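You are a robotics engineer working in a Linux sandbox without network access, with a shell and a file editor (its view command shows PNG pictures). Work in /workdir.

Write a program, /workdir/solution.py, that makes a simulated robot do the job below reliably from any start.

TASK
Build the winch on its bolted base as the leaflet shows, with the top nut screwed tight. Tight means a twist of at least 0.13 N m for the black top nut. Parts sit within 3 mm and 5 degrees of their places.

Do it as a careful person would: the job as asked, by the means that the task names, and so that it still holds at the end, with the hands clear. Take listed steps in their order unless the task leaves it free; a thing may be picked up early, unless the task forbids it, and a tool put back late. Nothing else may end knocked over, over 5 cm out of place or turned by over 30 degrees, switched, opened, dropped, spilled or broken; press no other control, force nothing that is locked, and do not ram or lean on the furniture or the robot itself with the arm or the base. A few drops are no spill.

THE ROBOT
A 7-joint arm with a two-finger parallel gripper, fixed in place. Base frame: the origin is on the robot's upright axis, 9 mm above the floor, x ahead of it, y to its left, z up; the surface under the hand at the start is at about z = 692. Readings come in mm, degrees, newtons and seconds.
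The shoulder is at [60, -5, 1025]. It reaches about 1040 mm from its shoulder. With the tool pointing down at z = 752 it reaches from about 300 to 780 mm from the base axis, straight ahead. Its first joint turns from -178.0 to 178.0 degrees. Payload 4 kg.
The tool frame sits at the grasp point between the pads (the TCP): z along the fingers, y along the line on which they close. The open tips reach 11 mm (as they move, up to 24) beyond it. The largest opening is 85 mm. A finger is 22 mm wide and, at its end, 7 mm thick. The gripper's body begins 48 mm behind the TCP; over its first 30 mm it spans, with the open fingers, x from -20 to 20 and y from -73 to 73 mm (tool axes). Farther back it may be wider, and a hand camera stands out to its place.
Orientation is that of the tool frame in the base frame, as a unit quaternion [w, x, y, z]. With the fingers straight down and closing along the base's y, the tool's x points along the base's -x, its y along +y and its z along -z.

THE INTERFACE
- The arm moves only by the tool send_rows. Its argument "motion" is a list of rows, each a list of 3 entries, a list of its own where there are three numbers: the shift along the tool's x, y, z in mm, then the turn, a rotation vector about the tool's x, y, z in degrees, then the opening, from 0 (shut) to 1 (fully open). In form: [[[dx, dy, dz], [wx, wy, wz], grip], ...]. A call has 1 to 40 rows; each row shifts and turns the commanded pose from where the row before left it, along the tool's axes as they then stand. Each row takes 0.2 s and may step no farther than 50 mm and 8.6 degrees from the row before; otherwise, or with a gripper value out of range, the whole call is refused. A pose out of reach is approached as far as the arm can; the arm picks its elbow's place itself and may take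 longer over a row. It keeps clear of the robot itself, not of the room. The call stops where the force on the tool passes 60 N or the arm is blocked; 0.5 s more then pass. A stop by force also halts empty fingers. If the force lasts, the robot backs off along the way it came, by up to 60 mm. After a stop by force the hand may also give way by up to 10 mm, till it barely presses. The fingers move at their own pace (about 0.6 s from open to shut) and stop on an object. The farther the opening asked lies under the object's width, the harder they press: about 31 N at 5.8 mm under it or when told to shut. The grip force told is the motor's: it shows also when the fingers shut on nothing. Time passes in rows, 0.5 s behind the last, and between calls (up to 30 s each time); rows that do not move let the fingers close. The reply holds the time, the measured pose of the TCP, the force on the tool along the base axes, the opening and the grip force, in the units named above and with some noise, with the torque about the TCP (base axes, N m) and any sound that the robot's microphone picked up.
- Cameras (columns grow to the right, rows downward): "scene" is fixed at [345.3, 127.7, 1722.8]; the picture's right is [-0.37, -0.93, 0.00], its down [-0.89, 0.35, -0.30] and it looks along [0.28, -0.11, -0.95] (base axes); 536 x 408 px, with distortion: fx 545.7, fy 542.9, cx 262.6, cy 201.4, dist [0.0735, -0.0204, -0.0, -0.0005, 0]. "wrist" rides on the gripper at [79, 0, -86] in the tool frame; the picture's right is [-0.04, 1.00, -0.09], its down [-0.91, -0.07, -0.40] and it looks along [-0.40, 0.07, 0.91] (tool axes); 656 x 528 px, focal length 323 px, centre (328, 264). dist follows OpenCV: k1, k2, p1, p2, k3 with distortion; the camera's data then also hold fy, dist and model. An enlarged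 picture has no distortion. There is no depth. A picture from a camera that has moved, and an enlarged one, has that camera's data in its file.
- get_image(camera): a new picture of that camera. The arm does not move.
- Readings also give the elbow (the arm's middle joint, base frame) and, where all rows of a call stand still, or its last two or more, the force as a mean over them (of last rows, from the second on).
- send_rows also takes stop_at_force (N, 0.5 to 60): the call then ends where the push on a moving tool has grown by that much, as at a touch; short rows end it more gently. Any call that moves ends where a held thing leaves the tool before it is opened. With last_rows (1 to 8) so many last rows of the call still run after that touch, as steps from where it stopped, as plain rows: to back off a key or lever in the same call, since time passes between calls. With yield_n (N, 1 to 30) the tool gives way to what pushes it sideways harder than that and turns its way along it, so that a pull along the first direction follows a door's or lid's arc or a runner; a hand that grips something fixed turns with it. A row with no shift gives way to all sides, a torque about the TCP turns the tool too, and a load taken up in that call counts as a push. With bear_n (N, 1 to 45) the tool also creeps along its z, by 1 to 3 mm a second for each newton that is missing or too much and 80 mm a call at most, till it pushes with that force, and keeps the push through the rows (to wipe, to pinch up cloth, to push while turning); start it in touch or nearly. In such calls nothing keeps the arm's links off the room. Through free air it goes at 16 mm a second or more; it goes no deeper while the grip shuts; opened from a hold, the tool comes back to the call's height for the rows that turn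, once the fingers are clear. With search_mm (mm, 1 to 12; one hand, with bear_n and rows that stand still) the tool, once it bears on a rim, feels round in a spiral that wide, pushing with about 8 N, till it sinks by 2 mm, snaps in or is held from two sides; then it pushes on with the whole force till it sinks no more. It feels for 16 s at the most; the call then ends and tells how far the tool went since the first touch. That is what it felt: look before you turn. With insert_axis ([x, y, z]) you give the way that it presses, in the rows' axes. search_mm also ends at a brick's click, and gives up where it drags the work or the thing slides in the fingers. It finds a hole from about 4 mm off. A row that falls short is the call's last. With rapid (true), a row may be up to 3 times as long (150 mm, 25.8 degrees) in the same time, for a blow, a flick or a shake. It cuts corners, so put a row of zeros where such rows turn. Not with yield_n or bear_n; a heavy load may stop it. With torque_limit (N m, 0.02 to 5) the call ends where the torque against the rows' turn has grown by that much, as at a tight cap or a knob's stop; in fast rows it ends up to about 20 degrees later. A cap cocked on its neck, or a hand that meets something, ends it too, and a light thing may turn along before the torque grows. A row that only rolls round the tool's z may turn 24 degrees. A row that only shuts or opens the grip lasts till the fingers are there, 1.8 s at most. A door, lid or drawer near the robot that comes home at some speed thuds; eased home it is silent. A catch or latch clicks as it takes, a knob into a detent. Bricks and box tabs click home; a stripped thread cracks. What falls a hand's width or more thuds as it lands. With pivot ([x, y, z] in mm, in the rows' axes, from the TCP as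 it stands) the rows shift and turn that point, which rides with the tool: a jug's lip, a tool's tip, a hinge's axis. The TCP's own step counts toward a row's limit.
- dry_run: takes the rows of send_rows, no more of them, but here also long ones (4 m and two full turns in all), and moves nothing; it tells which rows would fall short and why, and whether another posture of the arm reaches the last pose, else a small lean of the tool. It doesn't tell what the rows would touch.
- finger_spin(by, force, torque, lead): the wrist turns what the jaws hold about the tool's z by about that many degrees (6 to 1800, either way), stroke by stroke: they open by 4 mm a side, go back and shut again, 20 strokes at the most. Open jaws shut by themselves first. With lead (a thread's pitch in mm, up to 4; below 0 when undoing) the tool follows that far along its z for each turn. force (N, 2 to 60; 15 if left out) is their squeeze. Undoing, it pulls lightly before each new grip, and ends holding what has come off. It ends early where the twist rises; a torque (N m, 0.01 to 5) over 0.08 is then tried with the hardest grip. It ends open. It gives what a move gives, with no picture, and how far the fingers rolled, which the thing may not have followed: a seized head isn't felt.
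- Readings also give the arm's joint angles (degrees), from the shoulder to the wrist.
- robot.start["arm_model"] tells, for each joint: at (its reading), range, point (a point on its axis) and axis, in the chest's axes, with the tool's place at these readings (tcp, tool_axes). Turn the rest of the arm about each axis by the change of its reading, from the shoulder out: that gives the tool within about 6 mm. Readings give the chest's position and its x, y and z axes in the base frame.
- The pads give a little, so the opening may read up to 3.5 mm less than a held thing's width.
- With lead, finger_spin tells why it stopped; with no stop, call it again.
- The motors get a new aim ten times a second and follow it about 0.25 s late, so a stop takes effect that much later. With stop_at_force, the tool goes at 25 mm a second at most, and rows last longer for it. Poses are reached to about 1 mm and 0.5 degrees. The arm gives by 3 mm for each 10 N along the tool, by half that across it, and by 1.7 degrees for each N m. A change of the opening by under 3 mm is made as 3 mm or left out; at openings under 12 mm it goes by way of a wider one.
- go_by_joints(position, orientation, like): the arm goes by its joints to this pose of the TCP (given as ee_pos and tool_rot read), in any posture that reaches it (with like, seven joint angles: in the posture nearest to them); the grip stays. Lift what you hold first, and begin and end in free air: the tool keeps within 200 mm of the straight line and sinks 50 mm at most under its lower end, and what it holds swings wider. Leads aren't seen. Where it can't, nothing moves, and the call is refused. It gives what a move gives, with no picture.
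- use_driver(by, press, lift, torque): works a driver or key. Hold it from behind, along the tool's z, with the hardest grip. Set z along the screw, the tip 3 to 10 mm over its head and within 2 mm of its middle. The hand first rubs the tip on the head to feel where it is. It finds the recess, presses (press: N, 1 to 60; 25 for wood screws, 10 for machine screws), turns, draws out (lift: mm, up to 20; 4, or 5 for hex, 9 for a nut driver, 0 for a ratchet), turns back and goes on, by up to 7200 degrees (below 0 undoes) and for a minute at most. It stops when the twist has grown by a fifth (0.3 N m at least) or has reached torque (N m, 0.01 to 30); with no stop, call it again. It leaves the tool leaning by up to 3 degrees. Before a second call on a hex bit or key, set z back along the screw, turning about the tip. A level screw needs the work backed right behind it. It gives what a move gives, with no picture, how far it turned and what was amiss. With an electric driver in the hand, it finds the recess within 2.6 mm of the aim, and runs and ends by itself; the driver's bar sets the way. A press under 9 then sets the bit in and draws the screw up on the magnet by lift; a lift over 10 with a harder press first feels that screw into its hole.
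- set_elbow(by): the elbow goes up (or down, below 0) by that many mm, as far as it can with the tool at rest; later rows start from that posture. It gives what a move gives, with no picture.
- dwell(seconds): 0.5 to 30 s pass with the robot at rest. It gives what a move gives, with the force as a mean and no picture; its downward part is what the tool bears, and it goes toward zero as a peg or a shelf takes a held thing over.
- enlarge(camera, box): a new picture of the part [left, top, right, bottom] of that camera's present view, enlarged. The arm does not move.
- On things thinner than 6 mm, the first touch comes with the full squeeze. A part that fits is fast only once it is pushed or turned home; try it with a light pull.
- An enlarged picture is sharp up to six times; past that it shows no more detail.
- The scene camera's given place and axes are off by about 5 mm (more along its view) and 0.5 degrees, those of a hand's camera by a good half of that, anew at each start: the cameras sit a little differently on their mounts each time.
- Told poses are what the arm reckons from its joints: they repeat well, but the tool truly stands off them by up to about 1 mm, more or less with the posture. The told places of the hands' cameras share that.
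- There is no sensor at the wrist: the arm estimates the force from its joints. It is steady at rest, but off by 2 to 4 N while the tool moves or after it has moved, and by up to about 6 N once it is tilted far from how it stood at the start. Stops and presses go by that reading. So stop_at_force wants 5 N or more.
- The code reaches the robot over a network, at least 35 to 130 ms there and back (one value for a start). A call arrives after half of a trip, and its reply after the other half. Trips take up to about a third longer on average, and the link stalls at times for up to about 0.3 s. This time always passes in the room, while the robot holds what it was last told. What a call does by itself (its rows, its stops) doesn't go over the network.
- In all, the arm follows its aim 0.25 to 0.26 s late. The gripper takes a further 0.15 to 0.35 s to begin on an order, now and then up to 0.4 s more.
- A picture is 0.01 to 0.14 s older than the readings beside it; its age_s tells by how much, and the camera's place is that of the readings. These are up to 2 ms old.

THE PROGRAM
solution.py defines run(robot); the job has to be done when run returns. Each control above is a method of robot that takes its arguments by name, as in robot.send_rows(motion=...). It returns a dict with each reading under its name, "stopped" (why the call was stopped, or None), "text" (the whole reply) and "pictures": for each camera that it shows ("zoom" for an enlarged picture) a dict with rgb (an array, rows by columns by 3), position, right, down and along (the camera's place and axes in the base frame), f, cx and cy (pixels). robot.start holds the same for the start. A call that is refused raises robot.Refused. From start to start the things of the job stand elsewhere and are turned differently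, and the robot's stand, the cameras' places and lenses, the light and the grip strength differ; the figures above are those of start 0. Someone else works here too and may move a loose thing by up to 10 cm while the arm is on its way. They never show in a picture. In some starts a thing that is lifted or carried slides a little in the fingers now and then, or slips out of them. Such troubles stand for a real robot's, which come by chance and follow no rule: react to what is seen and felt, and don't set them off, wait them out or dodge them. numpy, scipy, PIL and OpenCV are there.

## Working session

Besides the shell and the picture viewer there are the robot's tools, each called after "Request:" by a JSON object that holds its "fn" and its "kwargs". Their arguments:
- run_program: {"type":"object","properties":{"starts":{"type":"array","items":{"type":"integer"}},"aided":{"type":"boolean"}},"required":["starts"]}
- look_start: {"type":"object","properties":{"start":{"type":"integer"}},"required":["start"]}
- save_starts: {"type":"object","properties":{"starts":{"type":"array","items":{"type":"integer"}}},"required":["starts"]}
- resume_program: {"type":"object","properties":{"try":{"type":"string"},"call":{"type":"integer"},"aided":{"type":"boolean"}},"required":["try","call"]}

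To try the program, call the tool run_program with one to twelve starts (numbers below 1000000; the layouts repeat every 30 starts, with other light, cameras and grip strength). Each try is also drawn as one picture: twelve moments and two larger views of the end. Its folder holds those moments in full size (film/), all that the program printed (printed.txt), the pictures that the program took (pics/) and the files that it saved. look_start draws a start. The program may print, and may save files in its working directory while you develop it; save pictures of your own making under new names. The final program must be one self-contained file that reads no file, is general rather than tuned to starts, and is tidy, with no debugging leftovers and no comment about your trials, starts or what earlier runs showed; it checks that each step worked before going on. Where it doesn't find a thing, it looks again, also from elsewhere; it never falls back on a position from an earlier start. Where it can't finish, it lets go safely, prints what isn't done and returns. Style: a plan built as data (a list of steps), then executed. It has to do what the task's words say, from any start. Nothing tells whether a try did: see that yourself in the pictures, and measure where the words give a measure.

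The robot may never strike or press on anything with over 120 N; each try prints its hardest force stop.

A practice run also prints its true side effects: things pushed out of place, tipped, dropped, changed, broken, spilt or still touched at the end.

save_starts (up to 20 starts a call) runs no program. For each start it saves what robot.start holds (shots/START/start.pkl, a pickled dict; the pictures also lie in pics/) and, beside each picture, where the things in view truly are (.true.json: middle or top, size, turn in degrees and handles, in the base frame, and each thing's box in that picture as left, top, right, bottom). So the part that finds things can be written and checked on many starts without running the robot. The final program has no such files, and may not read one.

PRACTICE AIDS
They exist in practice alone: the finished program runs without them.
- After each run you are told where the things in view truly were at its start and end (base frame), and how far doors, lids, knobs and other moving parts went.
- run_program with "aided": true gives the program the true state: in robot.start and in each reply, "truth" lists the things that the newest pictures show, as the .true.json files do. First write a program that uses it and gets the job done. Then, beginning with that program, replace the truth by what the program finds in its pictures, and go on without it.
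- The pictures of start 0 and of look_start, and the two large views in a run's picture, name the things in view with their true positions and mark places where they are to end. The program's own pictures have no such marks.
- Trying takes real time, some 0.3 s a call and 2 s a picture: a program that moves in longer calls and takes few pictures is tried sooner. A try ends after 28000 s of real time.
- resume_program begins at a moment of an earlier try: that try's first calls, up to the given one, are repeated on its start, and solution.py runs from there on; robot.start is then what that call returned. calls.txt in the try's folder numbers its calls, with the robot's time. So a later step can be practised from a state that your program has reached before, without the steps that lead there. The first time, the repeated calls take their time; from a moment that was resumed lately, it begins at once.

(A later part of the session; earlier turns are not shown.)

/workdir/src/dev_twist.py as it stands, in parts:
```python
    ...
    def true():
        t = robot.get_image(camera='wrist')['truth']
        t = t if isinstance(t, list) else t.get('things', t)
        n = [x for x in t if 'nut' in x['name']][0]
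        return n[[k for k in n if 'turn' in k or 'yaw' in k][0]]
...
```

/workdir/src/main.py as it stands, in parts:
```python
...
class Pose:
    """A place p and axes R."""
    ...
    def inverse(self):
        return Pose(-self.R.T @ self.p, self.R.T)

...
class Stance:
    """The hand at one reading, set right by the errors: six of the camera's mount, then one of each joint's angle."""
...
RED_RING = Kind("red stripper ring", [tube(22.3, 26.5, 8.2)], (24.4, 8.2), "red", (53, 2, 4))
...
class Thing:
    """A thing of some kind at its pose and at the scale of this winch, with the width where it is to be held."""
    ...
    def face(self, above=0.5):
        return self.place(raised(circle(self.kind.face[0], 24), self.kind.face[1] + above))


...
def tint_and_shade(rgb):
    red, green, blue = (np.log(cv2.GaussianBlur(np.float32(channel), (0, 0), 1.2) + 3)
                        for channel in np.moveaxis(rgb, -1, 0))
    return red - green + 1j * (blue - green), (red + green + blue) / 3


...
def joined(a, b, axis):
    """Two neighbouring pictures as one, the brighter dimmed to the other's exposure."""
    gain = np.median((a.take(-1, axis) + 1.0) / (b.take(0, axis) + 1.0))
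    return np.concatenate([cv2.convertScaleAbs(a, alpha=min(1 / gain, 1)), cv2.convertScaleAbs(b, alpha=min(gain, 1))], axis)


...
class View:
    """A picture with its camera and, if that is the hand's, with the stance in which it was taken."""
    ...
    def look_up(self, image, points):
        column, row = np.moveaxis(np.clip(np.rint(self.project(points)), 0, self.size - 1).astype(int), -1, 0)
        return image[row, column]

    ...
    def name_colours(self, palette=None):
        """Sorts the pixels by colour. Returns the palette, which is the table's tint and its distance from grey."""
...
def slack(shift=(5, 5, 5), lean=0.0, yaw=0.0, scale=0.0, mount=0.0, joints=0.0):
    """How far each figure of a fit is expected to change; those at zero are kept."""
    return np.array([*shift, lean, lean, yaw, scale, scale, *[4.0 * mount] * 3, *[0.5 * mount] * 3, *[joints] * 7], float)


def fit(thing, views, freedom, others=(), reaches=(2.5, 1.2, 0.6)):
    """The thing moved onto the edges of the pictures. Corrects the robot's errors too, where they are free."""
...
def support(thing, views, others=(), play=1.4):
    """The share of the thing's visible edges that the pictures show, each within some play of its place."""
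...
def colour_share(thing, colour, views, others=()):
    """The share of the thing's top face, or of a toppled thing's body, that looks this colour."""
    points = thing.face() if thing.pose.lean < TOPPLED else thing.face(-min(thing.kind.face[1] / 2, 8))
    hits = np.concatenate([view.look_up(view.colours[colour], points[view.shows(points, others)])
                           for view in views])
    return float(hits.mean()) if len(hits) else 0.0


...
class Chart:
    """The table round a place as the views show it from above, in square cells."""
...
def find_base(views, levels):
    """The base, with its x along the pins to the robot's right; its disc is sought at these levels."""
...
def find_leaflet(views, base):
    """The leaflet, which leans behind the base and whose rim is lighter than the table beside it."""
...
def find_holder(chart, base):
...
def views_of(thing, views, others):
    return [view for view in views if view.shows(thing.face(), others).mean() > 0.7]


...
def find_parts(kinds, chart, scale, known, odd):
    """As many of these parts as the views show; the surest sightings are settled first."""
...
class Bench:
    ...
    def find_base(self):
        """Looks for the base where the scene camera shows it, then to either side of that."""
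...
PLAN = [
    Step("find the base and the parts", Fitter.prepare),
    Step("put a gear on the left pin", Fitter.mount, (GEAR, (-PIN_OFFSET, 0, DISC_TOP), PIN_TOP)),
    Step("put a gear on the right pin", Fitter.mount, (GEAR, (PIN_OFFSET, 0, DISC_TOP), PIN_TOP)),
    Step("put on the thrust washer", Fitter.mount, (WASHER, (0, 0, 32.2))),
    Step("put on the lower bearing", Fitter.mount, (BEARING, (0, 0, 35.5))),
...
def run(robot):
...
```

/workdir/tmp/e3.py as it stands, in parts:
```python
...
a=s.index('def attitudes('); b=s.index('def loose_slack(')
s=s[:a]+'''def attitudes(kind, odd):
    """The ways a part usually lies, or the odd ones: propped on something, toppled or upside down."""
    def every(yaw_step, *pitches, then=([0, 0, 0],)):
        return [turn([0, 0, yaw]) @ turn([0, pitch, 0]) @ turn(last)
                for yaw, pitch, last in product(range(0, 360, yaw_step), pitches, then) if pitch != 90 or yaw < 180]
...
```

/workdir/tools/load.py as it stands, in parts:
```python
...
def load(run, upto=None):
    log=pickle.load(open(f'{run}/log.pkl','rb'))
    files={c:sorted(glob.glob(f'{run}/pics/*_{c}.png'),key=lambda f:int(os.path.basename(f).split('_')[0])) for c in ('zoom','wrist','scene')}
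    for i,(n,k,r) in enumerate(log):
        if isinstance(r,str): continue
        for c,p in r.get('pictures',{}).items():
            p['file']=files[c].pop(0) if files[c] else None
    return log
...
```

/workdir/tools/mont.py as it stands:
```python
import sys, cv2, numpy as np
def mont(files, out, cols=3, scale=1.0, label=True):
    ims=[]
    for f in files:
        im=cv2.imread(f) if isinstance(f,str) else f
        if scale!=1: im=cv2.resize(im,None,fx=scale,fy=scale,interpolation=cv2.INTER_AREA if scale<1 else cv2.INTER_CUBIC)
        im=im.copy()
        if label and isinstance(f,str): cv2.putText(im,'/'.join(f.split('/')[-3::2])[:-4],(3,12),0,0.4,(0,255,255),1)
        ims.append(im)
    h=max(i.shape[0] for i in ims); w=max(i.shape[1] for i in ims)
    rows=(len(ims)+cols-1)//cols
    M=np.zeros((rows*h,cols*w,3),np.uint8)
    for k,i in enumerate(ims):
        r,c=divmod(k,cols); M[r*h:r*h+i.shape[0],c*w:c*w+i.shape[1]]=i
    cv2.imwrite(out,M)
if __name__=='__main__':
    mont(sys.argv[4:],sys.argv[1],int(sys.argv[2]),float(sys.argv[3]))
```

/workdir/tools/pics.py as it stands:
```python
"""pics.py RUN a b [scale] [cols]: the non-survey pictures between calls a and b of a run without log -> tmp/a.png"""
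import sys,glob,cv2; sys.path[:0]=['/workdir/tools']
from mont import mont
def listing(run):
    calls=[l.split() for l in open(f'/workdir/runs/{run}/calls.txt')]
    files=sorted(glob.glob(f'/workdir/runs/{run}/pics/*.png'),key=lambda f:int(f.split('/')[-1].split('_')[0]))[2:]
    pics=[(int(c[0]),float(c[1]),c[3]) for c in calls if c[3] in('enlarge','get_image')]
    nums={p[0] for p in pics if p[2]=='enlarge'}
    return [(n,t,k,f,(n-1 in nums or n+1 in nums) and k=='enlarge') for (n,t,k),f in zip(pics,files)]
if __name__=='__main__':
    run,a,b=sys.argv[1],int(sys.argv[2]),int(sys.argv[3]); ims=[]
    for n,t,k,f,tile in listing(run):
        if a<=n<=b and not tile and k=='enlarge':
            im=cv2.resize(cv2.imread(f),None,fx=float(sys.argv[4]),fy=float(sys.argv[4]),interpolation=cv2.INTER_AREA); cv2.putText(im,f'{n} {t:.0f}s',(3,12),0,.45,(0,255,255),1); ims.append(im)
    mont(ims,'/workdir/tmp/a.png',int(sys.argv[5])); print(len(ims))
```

Request:
{"fn": "run_program", "kwargs": {"starts": [89033,42618,20329,76244,15424,77353]}}

```text
start 89033: the program ran to its end; ended at 1433 s after 1244 calls; force stops 0; side effects: none; picture: runs/045_start89033/film.png
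truly, at the start (base frame, mm): brass gear middle [406.0, 236.0, 765.0], turned -49.0 degrees; brass gear middle [503.0, -113.0, 765.0], turned 128.0 degrees; white thrust washer middle [593.0, -138.0, 781.0], turned 110.0 degrees; roller bearing middle [754.0, 7.0, 767.0], turned -91.0 degrees; roller bearing middle [625.0, 284.0, 767.0], turned -60.0 degrees; blue spacer middle [568.0, 151.0, 764.0], turned 104.0 degrees; winch drum middle [711.0, 167.0, 789.0], turned -87.0 degrees; black lower jaw middle [696.0, -152.0, 766.0], turned -25.0 degrees; red stripper ring middle [699.0, 311.0, 763.0], turned 143.0 degrees; silver upper jaw middle [726.0, -316.0, 765.0], turned 80.0 degrees; feeder arm middle [564.0, 109.0, 774.0], turned -153.0 degrees; winch spindle middle [471.0, -365.0, 801.0], turned -41.0 degrees; black top nut middle [566.0, 347.0, 765.0], turned 110.0 degrees; bottle cap middle [434.0, 40.0, 944.0], turned -131.0 degrees; vinegar bottle middle [434.0, 40.0, 854.0], turned -131.0 degrees
truly, at the end (base frame, mm): winch drum middle [631.0, -3.0, 812.0], turned -102.0 degrees; black lower jaw middle [631.0, -4.0, 851.0], turned -10.0 degrees; red stripper ring middle [699.0, 311.0, 763.0], turned 143.0 degrees; silver upper jaw middle [726.0, -316.0, 765.0], turned 80.0 degrees; feeder arm middle [564.0, 109.0, 774.0], turned -153.0 degrees; winch spindle middle [471.0, -365.0, 801.0], turned -41.0 degrees; black top nut middle [566.0, 347.0, 765.0], turned 110.0 degrees; bottle cap middle [434.0, 40.0, 944.0], turned -131.0 degrees; vinegar bottle middle [434.0, 40.0, 854.0], turned -131.0 degrees
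put on the stripper ring: the red stripper ring can't be found
put on the stripper ring: the red stripper ring can't be found
put on the stripper ring: the red stripper ring can't be found
put on the stripper ring: the red stripper ring can't be found
put on the stripper ring: the red stripper ring can't be found
put on the stripper ring: the red stripper ring can't be found
Not done: put on the stripper ring; put on the upper jaw; put on the feeder arm; start the top nut; screw the top nut tight; put in the spindle; take the hand clear

start 42618: the program ran to its end; ended at 1043 s after 526 calls; force stops 0; side effects: none; picture: runs/045_start42618/film.png
truly, at the start (base frame, mm): brass gear middle [659.0, 334.0, 705.0], turned -57.0 degrees; brass gear middle [504.0, 337.0, 705.0], turned -116.0 degrees; white thrust washer middle [399.0, -215.0, 721.0], turned 129.0 degrees; roller bearing middle [501.0, 147.0, 707.0], turned 89.0 degrees; roller bearing middle [674.0, 33.0, 707.0], turned -60.0 degrees; blue spacer middle [561.0, 202.0, 704.0], turned -157.0 degrees; winch drum middle [685.0, 167.0, 729.0], turned -79.0 degrees; black lower jaw middle [650.0, -219.0, 706.0], turned -19.0 degrees; red stripper ring middle [322.0, 175.0, 704.0], turned -74.0 degrees; silver upper jaw middle [436.0, 2.0, 705.0], turned -26.0 degrees; feeder arm middle [549.0, -348.0, 704.0], turned -128.0 degrees; winch spindle middle [573.0, -119.0, 740.0], turned 20.0 degrees; black top nut middle [606.0, -131.0, 706.0], turned 149.0 degrees; wooden parts holder middle [441.0, -274.0, 720.0], turned -54.0 degrees
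truly, at the end (base frame, mm): winch drum middle [576.0, -11.0, 751.0], turned -94.0 degrees; black lower jaw middle [576.0, -11.0, 789.0], turned -5.0 degrees; red stripper ring middle [575.0, -11.0, 790.0], turned -166.0 degrees; silver upper jaw middle [576.0, -11.0, 802.0], turned -26.0 degrees; feeder arm middle [576.0, -23.0, 802.0], turned -89.0 degrees; winch spindle middle [576.0, -11.0, 802.0], turned 36.0 degrees; black top nut middle [576.0, -11.0, 824.0], turned -20.0 degrees; bottle cap middle [427.0, 237.0, 880.0], turned 83.0 degrees; vinegar bottle middle [427.0, 237.0, 792.0], turned 83.0 degrees; winch leaflet middle [855.0, 0.0, 822.0], turned -91.0 degrees
put on the spacer: the hand didn't arrive: stopped in row 7: the held thing left the tool; the commanded pose is now the measured one
The winch is built and its top nut is tight.

start 20329: the program ran to its end; ended at 919 s after 474 calls; force stops 0; side effects: none; picture: runs/045_start20329/film.png
truly, at the start (base frame, mm): brass gear middle [536.0, 451.0, 683.0], turned 156.0 degrees; brass gear middle [427.0, 87.0, 683.0], turned -167.0 degrees; white thrust washer middle [501.0, 33.0, 697.0], turned -84.0 degrees; roller bearing middle [428.0, 373.0, 685.0], turned 95.0 degrees; roller bearing middle [326.0, 388.0, 685.0], turned -109.0 degrees; blue spacer middle [648.0, 191.0, 682.0], turned 113.0 degrees; winch drum middle [606.0, 357.0, 705.0], turned -81.0 degrees; black lower jaw middle [443.0, 269.0, 684.0], turned 2.0 degrees; red stripper ring middle [667.0, 107.0, 682.0], turned 39.0 degrees; silver upper jaw middle [673.0, -145.0, 683.0], turned -119.0 degrees; feeder arm middle [470.0, 177.0, 687.0], turned -123.0 degrees; winch spindle middle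 [612.0, -180.0, 714.0], turned -152.0 degrees; black top nut middle [513.0, 373.0, 684.0], turned -66.0 degrees
truly, at the end (base frame, mm): winch drum middle [554.0, 159.0, 724.0], turned -96.0 degrees; black lower jaw middle [554.0, 159.0, 757.0], turned -14.0 degrees; silver upper jaw middle [554.0, 158.0, 769.0], turned -89.0 degrees; feeder arm middle [555.0, 146.0, 769.0], turned -85.0 degrees; winch spindle middle [554.0, 159.0, 769.0], turned -121.0 degrees; black top nut middle [554.0, 159.0, 788.0], turned -129.0 degrees; wooden parts holder middle [494.0, -40.0, 696.0], turned -96.0 degrees; winch leaflet middle [844.0, 191.0, 797.0], turned -83.0 degrees
The winch is built and its top nut is tight.

start 76244: the program ran to its end; ended at 877 s after 454 calls; force stops 0; side effects: none; picture: runs/045_start76244/film.png
truly, at the start (base frame, mm): brass gear middle [699.0, 147.0, 809.0], turned 144.0 degrees; brass gear middle [766.0, -106.0, 809.0], turned 129.0 degrees; white thrust washer middle [529.0, -279.0, 825.0], turned -82.0 degrees; roller bearing middle [417.0, -145.0, 811.0], turned -149.0 degrees; roller bearing middle [559.0, 5.0, 811.0], turned -96.0 degrees; blue spacer middle [833.0, 131.0, 808.0], turned -161.0 degrees; winch drum middle [708.0, 43.0, 834.0], turned -120.0 degrees; black lower jaw middle [673.0, -456.0, 811.0], turned 97.0 degrees; red stripper ring middle [487.0, 219.0, 808.0], turned 14.0 degrees; silver upper jaw middle [655.0, -305.0, 809.0], turned -168.0 degrees; feeder arm middle [741.0, -130.0, 814.0], turned -19.0 degrees; winch spindle middle [484.0, -163.0, 845.0], turned 155.0 degrees; black top nut middle [472.0, 85.0, 810.0], turned -49.0 degrees; wooden parts holder middle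 [531.0, -361.0, 824.0], turned -89.0 degrees
truly, at the end (base frame, mm): winch drum middle [629.0, -128.0, 856.0], turned -136.0 degrees; black lower jaw middle [630.0, -128.0, 893.0], turned 112.0 degrees; silver upper jaw middle [630.0, -128.0, 907.0], turned -153.0 degrees; feeder arm middle [627.0, -141.0, 907.0], turned -99.0 degrees; winch spindle middle [630.0, -129.0, 906.0], turned 155.0 degrees; black top nut middle [630.0, -128.0, 928.0], turned 22.0 degrees; winch leaflet middle [928.0, -172.0, 948.0], turned -98.0 degrees; wooden parts holder middle [531.0, -361.0, 824.0], turned -89.0 degrees
The winch is built and its top nut is tight.

start 15424: the program ran to its end; ended at 846 s after 422 calls; force stops 0; side effects: none; picture: runs/045_start15424/film.png
truly, at the start (base frame, mm): brass gear middle [415.0, 138.0, 706.0], turned 80.0 degrees; brass gear middle [469.0, 13.0, 706.0], turned -78.0 degrees; white thrust washer middle [595.0, -7.0, 721.0], turned 115.0 degrees; roller bearing middle [843.0, 7.0, 708.0], turned -58.0 degrees; roller bearing middle [357.0, 298.0, 708.0], turned -6.0 degrees; blue spacer middle [421.0, 291.0, 705.0], turned 137.0 degrees; winch drum middle [667.0, 322.0, 728.0], turned -63.0 degrees; black lower jaw middle [705.0, -65.0, 707.0], turned -82.0 degrees; red stripper ring middle [734.0, -137.0, 705.0], turned 42.0 degrees; silver upper jaw middle [584.0, 409.0, 706.0], turned 95.0 degrees; feeder arm middle [500.0, -147.0, 705.0], turned -156.0 degrees; winch spindle middle [628.0, -230.0, 738.0], turned -123.0 degrees; black top nut middle [483.0, 192.0, 707.0], turned -79.0 degrees
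truly, at the end (base frame, mm): winch drum middle [603.0, 134.0, 748.0], turned -79.0 degrees; black lower jaw middle [603.0, 135.0, 781.0], turned -66.0 degrees; silver upper jaw middle [603.0, 134.0, 793.0], turned 65.0 degrees; feeder arm middle [606.0, 122.0, 793.0], turned -74.0 degrees; winch spindle middle [603.0, 134.0, 793.0], turned -93.0 degrees; black top nut middle [603.0, 134.0, 813.0], turned -51.0 degrees; wooden parts holder middle [612.0, -81.0, 720.0], turned -77.0 degrees; winch leaflet middle [863.0, 254.0, 823.0], turned -78.0 degrees
The winch is built and its top nut is tight.

start 77353: the program ran to its end; ended at 891 s after 456 calls; force stops 0; side effects: none; picture: runs/045_start77353/film.png
truly, at the start (base frame, mm): brass gear middle [618.0, 101.0, 709.0], turned -159.0 degrees; brass gear middle [819.0, -50.0, 709.0], turned -77.0 degrees; white thrust washer middle [660.0, -230.0, 724.0], turned 55.0 degrees; roller bearing middle [769.0, -192.0, 711.0], turned -115.0 degrees; roller bearing middle [572.0, 186.0, 711.0], turned 28.0 degrees; blue spacer middle [821.0, 197.0, 708.0], turned 44.0 degrees; winch drum middle [737.0, 106.0, 731.0], turned 177.0 degrees; black lower jaw middle [480.0, -190.0, 710.0], turned 25.0 degrees; red stripper ring middle [562.0, -39.0, 708.0], turned 6.0 degrees; silver upper jaw middle [746.0, -322.0, 709.0], turned -160.0 degrees; feeder arm middle [625.0, -138.0, 713.0], turned 166.0 degrees; winch spindle middle [542.0, -166.0, 741.0], turned 112.0 degrees; black top nut middle [720.0, 268.0, 710.0], turned 38.0 degrees; bottle cap middle [447.0, 152.0, 882.0], turned 59.0 degrees; vinegar bottle middle [447.0, 152.0, 796.0], turned 59.0 degrees
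truly, at the end (base frame, mm): winch drum middle [690.0, -80.0, 751.0], turned 162.0 degrees; black lower jaw middle [690.0, -80.0, 786.0], turned 55.0 degrees; red stripper ring middle [690.0, -80.0, 787.0], turned 6.0 degrees; silver upper jaw middle [690.0, -80.0, 798.0], turned -130.0 degrees; feeder arm middle [688.0, -91.0, 798.0], turned -98.0 degrees; winch spindle middle [690.0, -80.0, 797.0], turned 127.0 degrees; black top nut middle [689.0, -80.0, 817.0], turned 0.0 degrees; wooden parts holder middle [624.0, -289.0, 723.0], turned -121.0 degrees; bottle cap middle [447.0, 152.0, 882.0], turned 59.0 degrees; winch leaflet middle [940.0, -158.0, 834.0], turned -97.0 degrees; vinegar bottle middle [447.0, 152.0, 796.0], turned 59.0 degrees
The winch is built and its top nut is tight.
```

View /workdir/runs/045_start89033/film.png

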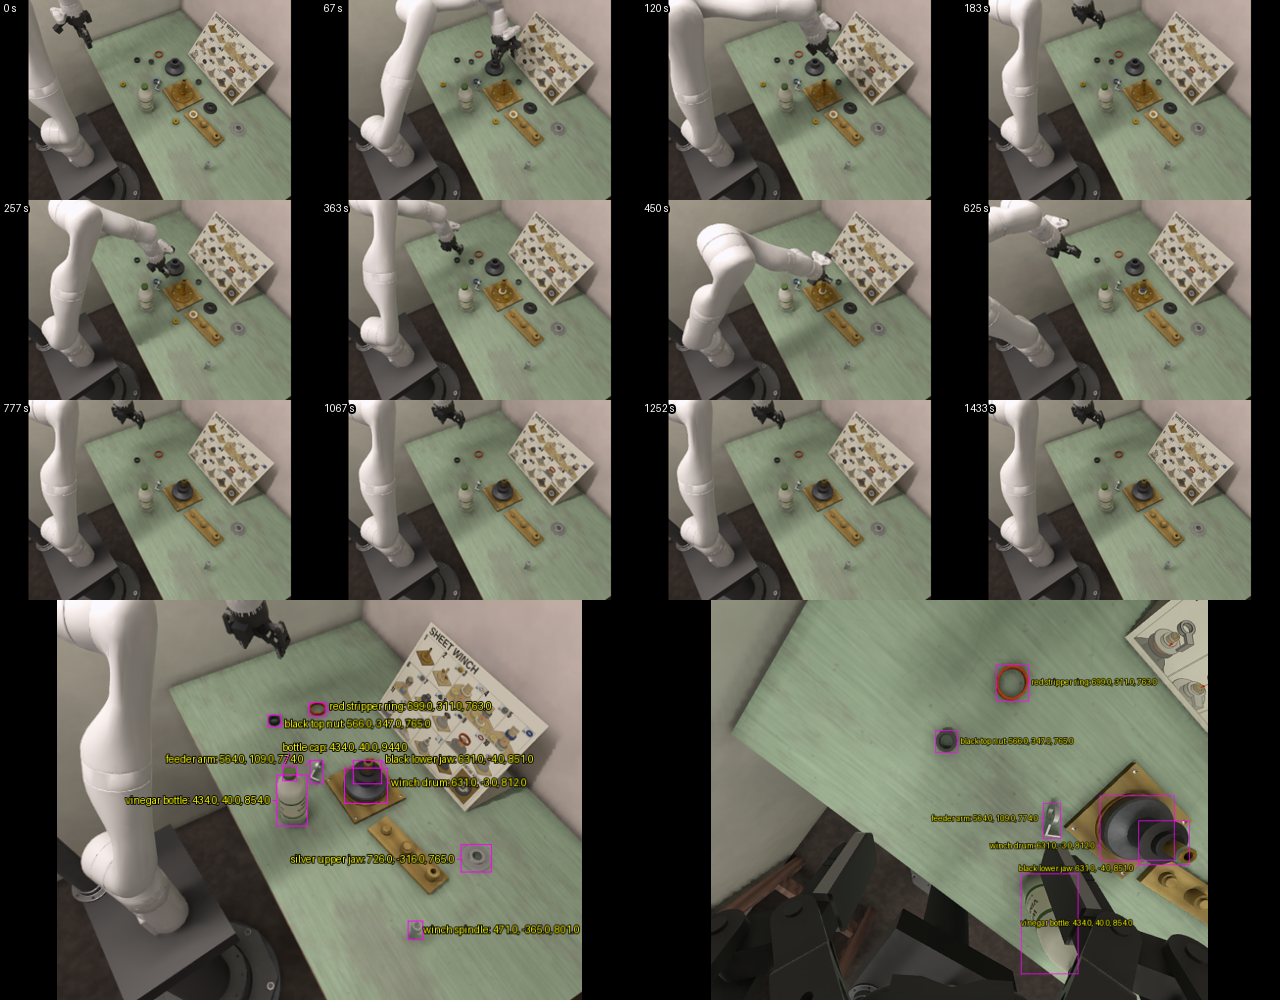

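```bash
cd /workdir && cp solution.py tmp/final_045.py; awk '$1>=300 && $1<=560 {k=substr($4,1,4); if(k!=p){printf "%s%s@%d(%ds)", (n>1?"x"n" ":" "), k,$1,$2; n=0} n++; p=k}' runs/045_start89033/calls.txt; echo; python3 tools/pics.py 045_start89033 290 1244 0.3 7
```

```text
 send@300(496s)x4 enla@304(504s) send@305(505s)x6 set_@311(522s) enla@312(522s) send@313(525s) enla@314(525s) send@315(529s) enla@316(529s) send@317(532s) enla@318(532s) get_@319(532s) send@320(535s)x4 enla@324(540s) send@325(543s)x4 enla@329(550s) send@330(551s)x6 enla@336(564s) send@337(567s) enla@338(567s) send@339(571s) set_@340(572s) enla@341(572s) send@342(575s) enla@343(575s) get_@344(575s) send@345(579s)x3 enla@348(583s)x4 send@352(587s) enla@353(587s)x4 send@357(591s) enla@358(591s)x4 send@362(595s) enla@363(595s)x4 send@367(599s) enla@368(599s)x4 send@372(603s) enla@373(603s)x4 send@377(607s)x2 enla@379(610s)x4 send@383(614s) enla@384(614s)x4 send@388(617s) enla@389(617s)x4 send@393(621s) enla@394(621s)x4 send@398(625s) enla@399(625s)x4 send@403(628s) enla@404(628s)x4 send@408(636s) enla@409(636s) send@410(638s) enla@411(638s) get_@412(639s) send@413(641s)x4 enla@417(646s) send@418(648s)x4 enla@422(657s) send@423(658s)x6 enla@429(674s) send@430(676s) enla@431(676s) send@432(682s) enla@433(682s) send@434(685s) enla@435(685s) get_@436(685s) send@437(687s)x4 enla@441(692s) send@442(695s)x4 enla@446(703s) send@447(704s)x6 enla@453(715s) send@454(718s) enla@455(718s) send@456(722s)x3 enla@459(725s)x4 send@463(729s) enla@464(729s)x4 send@468(733s) enla@469(733s)x4 send@473(737s) enla@474(737s)x4 send@478(741s) enla@479(741s)x4 send@483(745s) enla@484(745s)x4 send@488(750s)x2 enla@490(753s)x4 send@494(756s) enla@495(756s)x4 send@499(760s) enla@500(760s)x4 send@504(764s) enla@505(764s)x4 send@509(768s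) enla@510(768s)x4 send@514(771s) enla@515(771s)x4 send@519(777s)x3 enla@522(781s)x4 send@526(785s) enla@527(785s)x4 send@531(789s) enla@532(789s)x4 send@536(792s) enla@537(792s)x4 send@541(796s) enla@542(797s)x4 send@546(800s) enla@547(800s)x4 send@551(805s)x2 enla@553(808s)x4 send@557(812s) enla@558(812s)
36
```

View /workdir/tmp/a.png

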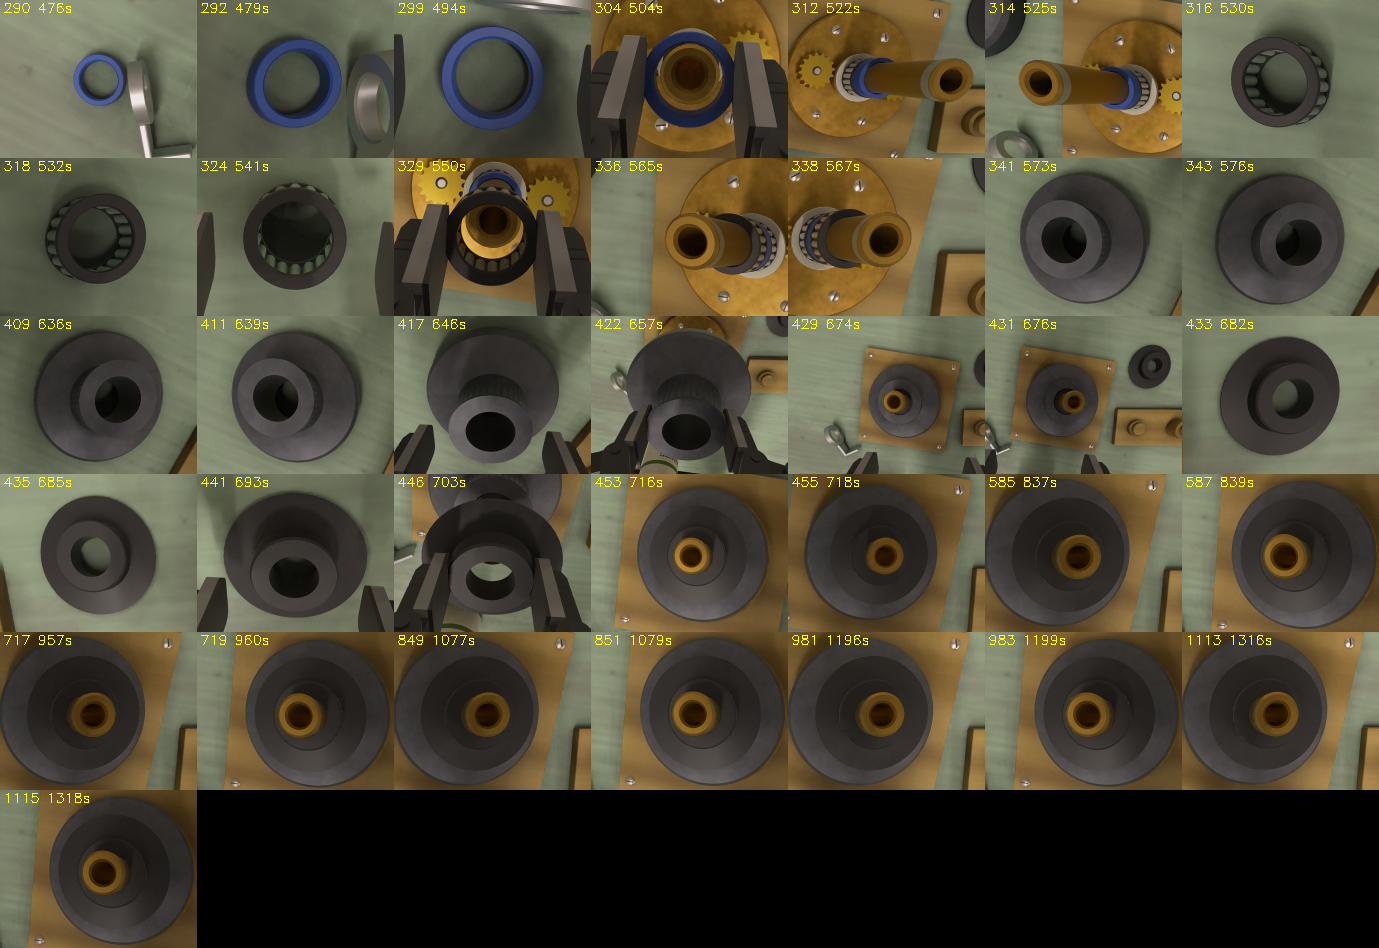

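```bash
cd /workdir && sed -n '1,/^def match/p' src/parts/30_vision.py | head -150; cat tools/offl.py | head -40; cat runs/045_start89033/pics/006_zoom.json | tr -d ' \n' | cut -c1-600
```

```text
# ---------------------------------------------------------------- pictures

# A tint is the logarithm of red and of blue over green. Colours are told by how they differ from the
# table: the ranges of that difference's direction, of its size (grey is at 1) and of the log brightness.
COLOURS = {"any": ((-180, 180), (0.0, 99), (-9, 9)),
           "table": ((-180, 180), (0.0, 0.58), (-0.9, 0.6)),
           "dark": ((10, 90), (0.5, 1.9), (-9, 0.0)),
           "bright": ((5, 90), (0.5, 2.6), (-0.25, 9)),
           "wood": ((-80, -5), (1.1, 99), (-9, 9)),
           "yellow": ((-80, -38), (1.8, 99), (-9, 9)),
           "red": ((-25, 25), (2.4, 99), (-9, 9)),
           "blue": ((92, 140), (1.2, 99), (-9, 9))}
GREEN_TO_GREY = 0.9 + 0.43j


def tint_and_shade(rgb):
    red, green, blue = (np.log(cv2.GaussianBlur(np.float32(channel), (0, 0), 1.2) + 3)
                        for channel in np.moveaxis(rgb, -1, 0))
    return red - green + 1j * (blue - green), (red + green + blue) / 3


def edge_field(rgb):
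    """The squared strength of the edges, as a vector at twice the angle of their normal."""
    field = np.zeros((*rgb.shape[:2], 2), np.float32)
    for channel in np.moveaxis(rgb, -1, 0):
        image = cv2.GaussianBlur(np.sqrt(channel, dtype=np.float32), (0, 0), 0.8)
        gx, gy = (cv2.Scharr(image, -1, *order, scale=1 / 32) for order in ((1, 0), (0, 1)))
        field[..., 0] += gx * gx - gy * gy
        field[..., 1] += 2 * gx * gy
    return field


def joined(a, b, axis):
    """Two neighbouring pictures as one, the brighter dimmed to the other's exposure."""
    gain = np.median((a.take(-1, axis) + 1.0) / (b.take(0, axis) + 1.0))
    return np.concatenate([cv2.convertScaleAbs(a, alpha=min(1 / gain, 1)), cv2.convertScaleAbs(b, alpha=min(gain, 1))], axis)


def sample(image, pixels, how=cv2.INTER_LINEAR):
    return cv2.remap(image, np.asarray(pixels, np.float32), None, how)


def doubled(normals):
    return np.stack([normals[:, 0] ** 2 - normals[:, 1] ** 2, 2 * normals[:, 0] * normals[:, 1]], 1)


class View:
    """A picture with its camera and, if that is the hand's, with the stance in which it was taken."""

    def __init__(self, picture, stance=None):
        self.rgb, self.stance = picture["rgb"], stance
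        axes = np.transpose([picture["right"], picture["down"], picture["along"]])
        self.told = Pose(picture["position"], Rotation.from_matrix(axes).as_matrix())
        self.focal, self.centre = picture["f"], np.array([picture["cx"], picture["cy"]]) - 0.5
        self.size = np.array(self.rgb.shape[1::-1])
        self.fingers = np.zeros(self.rgb.shape[:2], np.uint8)
        for block in finger_blocks(min(stance.gap, FULL_GAP)) if stance else ():
            corners = (self.told.inverse() @ stance.told).apply(block_points(block, 10.0))
            corners = (corners[corners[:, 2] > 15, None] + raised(circle(3.0, 8), 0.0)).reshape(-1, 3)
            if len(corners):
                cv2.fillConvexPoly(self.fingers, cv2.convexHull(self.to_pixels(corners).astype(np.int32)), 1)
        self.rough_fields, self.colours = {}, {}

    @property
    def camera(self):
        return self.stance.camera(self.told) if self.stance else self.told

    def to_pixels(self, points):
        return points[..., :2] / np.maximum(points[..., 2:], 1.0) * self.focal + self.centre

    def project(self, points, more_errors=0.0):
        return self.to_pixels(self.stance.camera(self.told, more_errors).inverse().apply(points))

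    def hit(self, pixel, z):
        """Where the pixel's ray meets the level z."""
        ray = self.camera.R @ [*(pixel - self.centre) / self.focal, 1.0]
        return self.camera.p + ray * (z - self.camera.p[2]) / ray[2]

    def pixel_size(self, point):
        return max(self.camera.inverse().apply(point)[2], 20.0) / self.focal

    def look_up(self, image, points):
        column, row = np.moveaxis(np.clip(np.rint(self.project(points)), 0, self.size - 1).astype(int), -1, 0)
        return image[row, column]

    def shows(self, points, solids=()):
        """Which points are in the picture, and hidden neither by the fingers nor by these solids."""
        pixels = self.project(points)
        between_pads = np.abs(self.stance.tool.inverse().apply(points)[..., 1]) < self.stance.gap / 2 - 1.5
        shown = ((pixels > 3) & (pixels < self.size - 4)).all(-1)
        shown &= between_pads | (self.look_up(self.fingers, points) == 0)
        for solid in solids:
            rest = points[shown]
            rays = rest + unit(self.camera.p - rest) * np.geomspace(0.4, 160, 26)[:, None, None]
            shown[shown] = solid.distance(rays).min(0) > -0.4
        return shown

    def edges_of(self, thing, others=()):
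        """The visible edge points of a thing, in its own frame, and their normals in the picture."""
        points, directions = thing.edges(self.camera.p)
        shown = self.shows(thing.place(points), [thing, *others])
        points, directions = points[shown], directions[shown]
        runs = unit(self.project(thing.place(points + 0.1 * directions)) - self.project(thing.place(points)))
        return points, runs[:, ::-1] * [1, -1]

    @cached_property
    def grain(self):
        return max(np.median(length(edge_field(self.rgb)[::4, ::4])), 0.001)

    def rough_field(self, level):
        """The edge field of the picture shrunk so many times, in which all clear edges count as 1000."""
        if level not in self.rough_fields:
            field = edge_field(cv2.resize(self.rgb, None, fx=1 / level, fy=1 / level, interpolation=cv2.INTER_AREA))
            strength = np.hypot(field[..., :1], field[..., 1:])
            field *= 1000 / (strength + max(12 * np.median(strength), 0.02))
            self.rough_fields[level] = cv2.GaussianBlur(field, (0, 0), 1.0).astype(np.int16)
        return self.rough_fields[level]

    def crossings(self, pixels, normals, reach):
        """The edges along each pixel's normal, in steps of half a pixel: how far off, and how far above the grain."""
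        ways = steps(reach + 1, 0.5)
        (left, top), (right, bottom) = np.int32([pixels.min(0) - reach - 8, pixels.max(0) + reach + 9]).clip(0)
        probes = pixels[:, None] + normals[:, None] * ways[:, None] - [left, top]
        field = sample(edge_field(self.rgb[top:bottom, left:right]), probes, cv2.INTER_CUBIC) / self.grain
        strength = np.sqrt(np.einsum("pwc,pc->pw", field, doubled(normals)).clip(0))
        before, here, after = strength[:, :-2], strength[:, 1:-1], strength[:, 2:]
        between = 0.25 * (before - after) / np.minimum(before - 2 * here + after, -1e-6)
        return ways[1:-1] + between.clip(-0.5, 0.5), here * ((here > before) & (here >= after) & (here > 2.5))

    def name_colours(self, palette=None):
        """Sorts the pixels by colour. Returns the palette, which is the table's tint and its distance from grey."""
        tint, shade = tint_and_shade(self.rgb)
        if palette is None:
            width, height = self.size // 6
            middle = tint[height:4 * height:8, width:5 * width:8].ravel()
            greenest = middle[np.argsort((middle / GREEN_TO_GREY).real)[:len(middle) // 3:5]]
            commonest = max(greenest, key=lambda one: (np.abs(greenest - one) < 0.02).sum())
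            paleness = ((tint - commonest) / GREEN_TO_GREY).real
            palette = commonest, np.median(paleness[paleness >= min(0.08, paleness.max())])
        offset = (tint - palette[0]) / palette[1]
        plain = (np.abs(offset) < 0.4) & (self.fingers == 0)
        measures = np.angle(offset, deg=True), np.abs(offset), shade - np.median(shade[plain] if plain.any() else shade)
        self.colours = {name: np.all([(low <= value) & (value <= high) for value, (low, high) in zip(measures, ranges)], 0)
                        for name, ranges in COLOURS.items()}
        return palette

    def cover(self, things):
        """The pixels that these things take up."""
import sys,time; sys.path[:0]=['/workdir/tools','/workdir/src']
from load import *; from draw import *; from mont import mont
from main import *
import main
np.set_printoptions(suppress=True,linewidth=170,precision=2)
def tool_of(r):
    w,x,y,z=r['tool_rot']; return Pose(r['ee_pos'],Rotation.from_quat([x,y,z,w]).as_matrix())
def errors_of(b): return np.array(b['errors']) if 'errors' in b else np.r_[b['mount'][0],turn_vector(np.array(b['mount'][1])),np.zeros(7)]
class Offline:
    def __init__(s,run):
        s.log=load(run if '/' in run else 'runs/'+run); s.errors=np.zeros(13); s.palette=None; s.model=s.log[0][2].get('arm_model')
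        s.sharp=[i for i,(n,k,r) in enumerate(s.log) if n=='enlarge' and k['box']==[0,0,328,264] and i+3<len(s.log) and s.log[i+3][0]=='enlarge']
        tiles={i+j for i in s.sharp for j in range(4)}
        s.close=[i for i,(n,k,r) in enumerate(s.log) if n=='enlarge' and i not in tiles]
        s.wide=[i for i,(n,k,r) in enumerate(s.log) if n=='get_image']
    def state(s,i):
        while isinstance(s.log[i][2],str) or 'ee_pos' not in s.log[i][2]: i-=1
        return s.log[i][2]
    def stance(s,i): return Stance(s.state(i),s.model,s.errors)
    def view(s,i):
        r=s.state(i); pic=lambda j:rgb(list(s.log[j][2]['pictures'].values())[0])
        if i in s.sharp:
            ps=[pic(i+j) for j in range(4)]
            a,b,c,d=(p['rgb'] for p in ps); p={**ps[0],'rgb':joined(joined(a,b,1),joined(c,d,1),0)}
        else: p=pic(i)
        v=View(p,s.stance(i))
        if i not in s.close:
            if s.palette is None and s.sharp and i!=s.sharp[0]: s.view(s.sharp[0])
            s.palette=v.name_colours(s.palette)
        return v
    def views(s,idx): return [s.view(i) for i in idx]
def calibrated(run):
    "offline, survey views, base (cached)"
    o=Offline(run); vs=o.views(o.sharp[:5]); f=f'/workdir/tmp/cal_{run}.pkl'
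    if not os.path.exists(f):
        base=find_base(vs,o.log[0][2]['ee_pos'][2]-np.arange(200,430,4)); cv=o.views(o.close[:15]); c=Thing(CASTING,base.pose,base.scale)
        c=best_match([c], grid(steps(3, 1.5), steps(3, 1.5), steps(9, 1.5)), cv, 3)
        c=fit(c, cv, slack(yaw=3, scale=0.03, mount=1), reaches=(5, 3, 1.5, 0.7, 0.4)); pickle.dump((o.mount,c.pose,c.scale),open(f,'wb'))
    m,p,sc=pickle.load(open(f,'rb')); o.mount.p,o.mount.R=m.p,m.R
    return o,vs,Thing(BASE,p,sc)
{"position":[645.5,12.2,1159.6],"right":[0.0738,-0.9972,-0.0176],"down":[-0.9726,-0.0759,0.2198],"along":[-0.2206,0.0009,-0.9754],"f":608.7,"cx":656.0,"cy":528.0,"age_s":0.089}
```

Request:
{"fn": "save_starts", "kwargs": {"starts": [89033,42618,20329,76244,15424,77353]}}

```text
shots/89033: start.pkl, pics/000_scene.true.json, pics/000_wrist.true.json
shots/42618: start.pkl, pics/000_scene.true.json, pics/000_wrist.true.json
shots/20329: start.pkl, pics/000_scene.true.json, pics/000_wrist.true.json
shots/76244: start.pkl, pics/000_scene.true.json, pics/000_wrist.true.json
shots/15424: start.pkl, pics/000_scene.true.json, pics/000_wrist.true.json
shots/77353: start.pkl, pics/000_scene.true.json, pics/000_wrist.true.json
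```

```bash
cd /workdir && cat > tools/nolog.py <<'E'
"""survey views of a run without log (needs shots/START/start.pkl): sharp(run, first, count)"""
import sys,json,pickle; sys.path[:0]=['/workdir/tools','/workdir/src']
from main import *
import main
from pics import listing
np.set_printoptions(suppress=True,linewidth=170,precision=2)
def pic(f): return dict(json.load(open(f[:-3]+'json')),rgb=cv2.imread(f)[...,::-1].copy())
def sharp(run,first=0,count=6):
    S=pickle.load(open('/workdir/shots/%s/start.pkl'%run.split('start')[1],'rb')); errors=np.zeros(13)
    bracket=Stance(S,S['arm_model'],errors).tool.inverse()@View(S['pictures']['wrist']).told
    tiles=[f for n,t,k,f,tile in listing(run) if tile]; pal=None; out=[]
    for k in [0]+list(range(first,first+count)):
        ps=[pic(f) for f in tiles[4*k:4*k+4]]; a,b,c,d=(p['rgb'] for p in ps); p={**ps[0],'rgb':joined(joined(a,b,1),joined(c,d,1),0)}
        tool=View(p).told@bracket.inverse(); x,y,z,w=Rotation.from_matrix(tool.R).as_quat()
        v=View(p,Stance(dict(S,ee_pos=tool.p,tool_rot=[w,x,y,z]),S['arm_model'],errors)); pal=v.name_colours(pal); out.append(v)
    return S,out[1:],pal
E
cat > tmp/t73.py <<'E'
import sys; sys.path[:0]=['/workdir/tools']
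from nolog import *
for s,ring in ((89033,(699,311,763)),(42618,(322,175,704)),(20329,(667,107,682)),(76244,(487,219,808)),(15424,(734,-137,705)),(77353,(562,-39,708))):
    S,vs,pal=sharp(f'045_start{s}'); base=find_base(vs,S['ee_pos'][2]-np.arange(200,430,4))
    r=fit(Thing(RED_RING,Pose([*ring[:2],base.pose.p[2]]),base.scale),vs,slack(),reaches=(4,3,2,1.2))
    out=[]
    for v in views_of(r,vs,[]):
        o=(v.look_up(tint_and_shade(v.rgb)[0],r.face())-pal[0])/pal[1]; out.append('%.0f/%.1f'%(np.median(np.angle(o,deg=True)),np.median(abs(o))))
    print(s,'table %.2f%+.2fj  grey %.2f at %.0f'%(pal[0].real,pal[0].imag,pal[1],0),'support %.2f share %.2f'%(support(r,vs),colour_share(r,'red',vs)),out)
    if s==89033:
        from mont import mont
        mont([cv2.resize(v.rgb[...,::-1],None,fx=.35,fy=.35,interpolation=cv2.INTER_AREA) for v in vs],'/workdir/tmp/a.png',3)
E
python3 tmp/t73.py
```

```text
89033 table -0.06-0.21j  grey 0.17 at 0 support 0.76 share 0.00 ['-37/8.2', '-36/8.0']
42618 table -0.09-0.27j  grey 0.16 at 0 support 0.77 share 0.84 ['-16/5.1', '-17/5.3', '-12/4.7', '-12/1.5']
20329 table -0.19-0.30j  grey 0.22 at 0 support 0.87 share 1.00 ['2/3.7', '0/3.8', '-2/3.9', '-1/3.8', '-1/3.6']
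76244 table -0.20-0.25j  grey 0.23 at 0 support 0.89 share 1.00 ['-11/5.1', '-8/4.8', '1/3.8']
15424 table -0.13-0.17j  grey 0.25 at 0 support 0.80 share 1.00 ['-1/4.2', '-1/4.2', '-2/4.4']
77353 table -0.14-0.08j  grey 0.17 at 0 support 0.96 share 1.00 ['-2/4.7', '-7/4.9', '-7/5.6', '-5/5.3', '-6/5.2', '-4/4.7']
```

View /workdir/tmp/a.png

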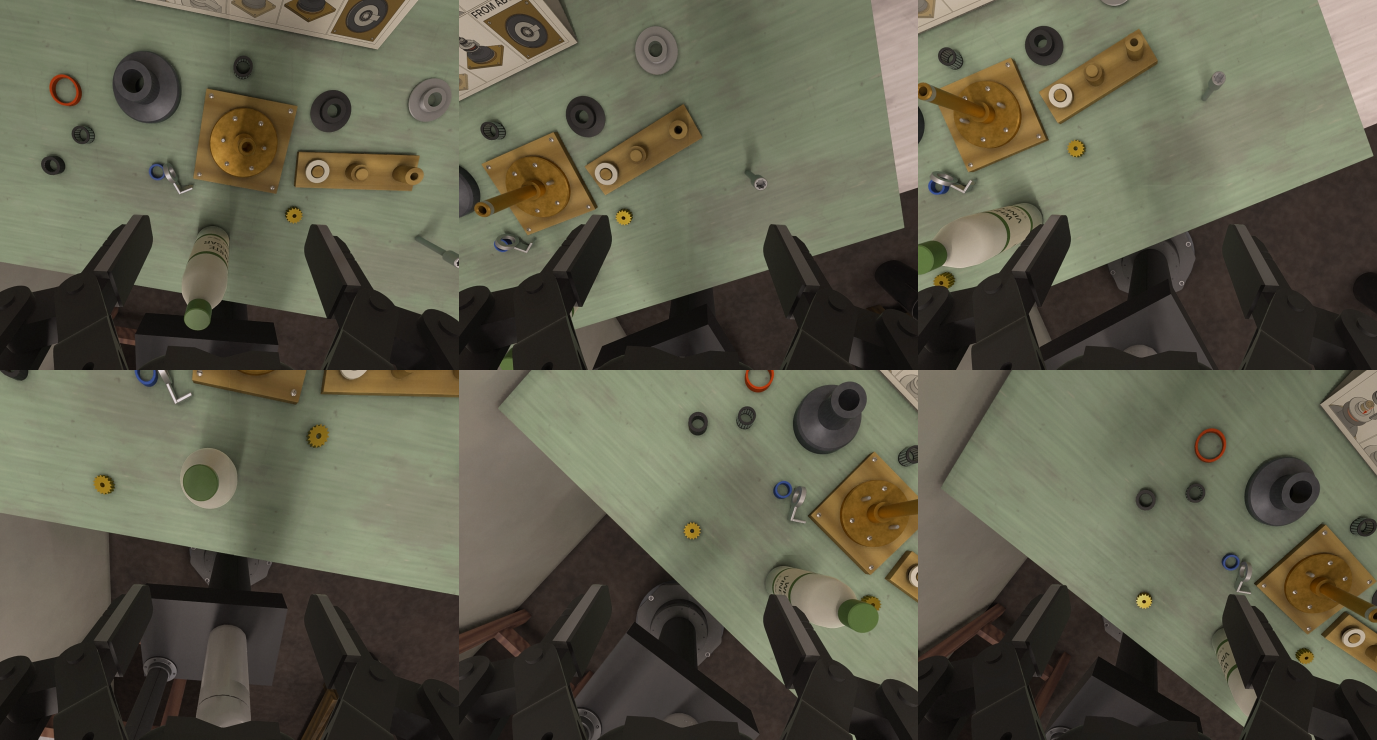

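```bash
cd /workdir && cat > tmp/t74.py <<'E'
import sys,glob; sys.path[:0]=['/workdir/tools']
from nolog import *
rows={}
for d in sorted(glob.glob('/workdir/shots/*')):
    S=pickle.load(open(d+'/start.pkl','rb'))
    for cam in ('scene',):
        v=View(S['pictures'][cam]); pal=v.name_colours(); tint,shade=tint_and_shade(v.rgb); o=(tint-pal[0])/pal[1]
        shade=shade-np.median(shade[abs(o)<.4]); rows.setdefault('palette',[]).append((pal[0].real*100,pal[0].imag,pal[1]))
        raw=np.log(np.float32(v.rgb)+3); oraw=(raw[...,0]-raw[...,1]+1j*(raw[...,2]-raw[...,1])-pal[0])/pal[1]
        for t in json.load(open(f'{d}/pics/000_{cam}.true.json'))['things']:
            l,tp,r,b=np.clip(t['box'],0,None); x=o[tp:b,l:r].ravel(); sh=shade[tp:b,l:r].ravel()
            if len(x)<30: continue
            n=t['name']; key={'red':x.real,'blu':x.imag,'bra':-x.imag,'woo':-x.imag+x.real,'whi':sh,'sil':x.real+x.imag}.get(n[:3],-sh)
            if n in('bottle cap','vinegar bottle','winch leaflet','feeder arm','winch spindle'): continue
            top=np.argsort(-key)[:max(len(x)//(8 if n[:3] in('red','blu','whi') else 3),5)]
            m=np.median(x[top].real)+1j*np.median(x[top].imag); rows.setdefault(n,[]).append((np.angle(m,deg=True),abs(m),np.median(sh[top])))
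for n,r in rows.items():
    r=np.array(r); print('%-20s %3d'%(n,len(r)),'dir',np.percentile(r[:,0],[0,5,50,95,100]).round(),'size',np.percentile(r[:,1],[0,5,50,95,100]).round(1),'shade',np.percentile(r[:,2],[0,5,50,95,100]).round(2))
E
python3 tmp/t74.py; cat > tmp/t75.py <<'E'
import sys,time; sys.path[:0]=['/workdir/tools']
from nolog import *
ALL=[s.arguments[0] for s in PLAN if s.arguments]
for s in sys.argv[1:]:
    S,vs,pal=sharp(f'045_start{s}'); base=find_base(vs,S['ee_pos'][2]-np.arange(200,430,4)); chart=Chart(base.pose.p,vs)
    known=[t for t in (base,find_holder(chart,base),find_leaflet(vs,base)) if t]
    found=find_parts(ALL,chart,base.scale,known,False); out=[]
    for r in sorted(found,key=lambda t:t.kind.colour):
        o=np.concatenate([(v.look_up(tint_and_shade(v.rgb)[0],r.face())-pal[0])/pal[1] for v in views_of(r,vs,known)])
        out.append('%s %.0f/%.1f:%.1f'%(r.kind.name.split()[-1][:4],np.median(np.angle(o,deg=True)),np.median(abs(o)),colour_share(r,r.kind.colour,vs,known)))
    print(s,len(found),' '.join(out),flush=True)
E
(python3 tmp/t75.py 89033 42618 20329 & python3 tmp/t75.py 76244 15424 77353; wait)
```

```text
76244 13 spac 112/3.7:1.0 wash 49/1.1:1.0 spin 56/1.3:1.0 jaw 55/1.2:1.0 arm 54/1.2:1.0 bear 57/1.3:1.0 nut 57/1.3:1.0 bear 58/1.3:1.0 drum 65/1.4:1.0 jaw 57/1.3:1.0 ring -8/4.8:1.0 gear -66/3.9:1.0 gear -66/4.0:1.0
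89033 11 spac 103/4.1:0.8 wash 36/1.0:1.0 spin 53/1.2:1.0 jaw 47/1.2:1.0 bear 49/1.1:1.0 drum 62/1.4:1.0 nut 49/1.2:1.0 jaw 49/1.2:1.0 bear 44/1.1:1.0 gear -74/6.6:1.0 gear -75/6.5:0.9
15424 13 spac 103/2.3:0.9 wash 31/1.0:1.0 jaw 39/1.0:1.0 arm 39/1.0:1.0 spin 41/1.0:1.0 bear 41/1.0:1.0 bear 41/1.0:1.0 drum 48/1.1:1.0 nut 41/1.1:1.0 jaw 42/1.1:1.0 ring -1/4.2:1.0 gear -53/2.5:1.0 gear -53/2.6:0.8
42618 13 spac 106/3.8:1.0 wash 30/1.0:1.0 spin 43/1.1:1.0 jaw 42/1.1:1.0 arm 39/1.1:1.0 bear 43/1.1:1.0 bear 40/1.1:1.0 drum 54/1.2:1.0 nut 42/1.1:1.0 jaw 43/1.2:1.0 ring -15/4.8:0.8 gear -69/5.0:1.0 gear -69/5.0:1.0
77353 13 spac 114/4.0:1.0 wash 32/1.0:1.0 jaw 48/1.1:1.0 spin 51/1.1:1.0 arm 46/1.1:1.0 bear 53/1.0:1.0 drum 65/1.3:1.0 nut 55/1.1:1.0 jaw 54/1.2:1.0 bear 54/1.1:1.0 ring -6/5.0:1.0 gear -66/4.5:1.0 gear -65/4.3:1.0
20329 13 spac 105/2.7:1.0 wash 47/1.0:1.0 jaw 57/1.1:1.0 spin 57/1.1:1.0 arm 57/1.1:1.0 bear 58/1.0:1.0 drum 64/1.3:1.0 bear 57/1.1:1.0 jaw 58/1.2:1.0 nut 57/1.1:1.0 ring -0/3.8:1.0 gear -52/2.2:1.0 gear -44/1.4:0.4Traceback (most recent call last):
  File "/workdir/tmp/t74.py", line 11, in <module>
    l,tp,r,b=np.clip(t['box'],0,None); x=o[tp:b,l:r].ravel(); sh=shade[tp:b,l:r].ravel()
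                     ~^^^^^^^
KeyError: 'box'
```

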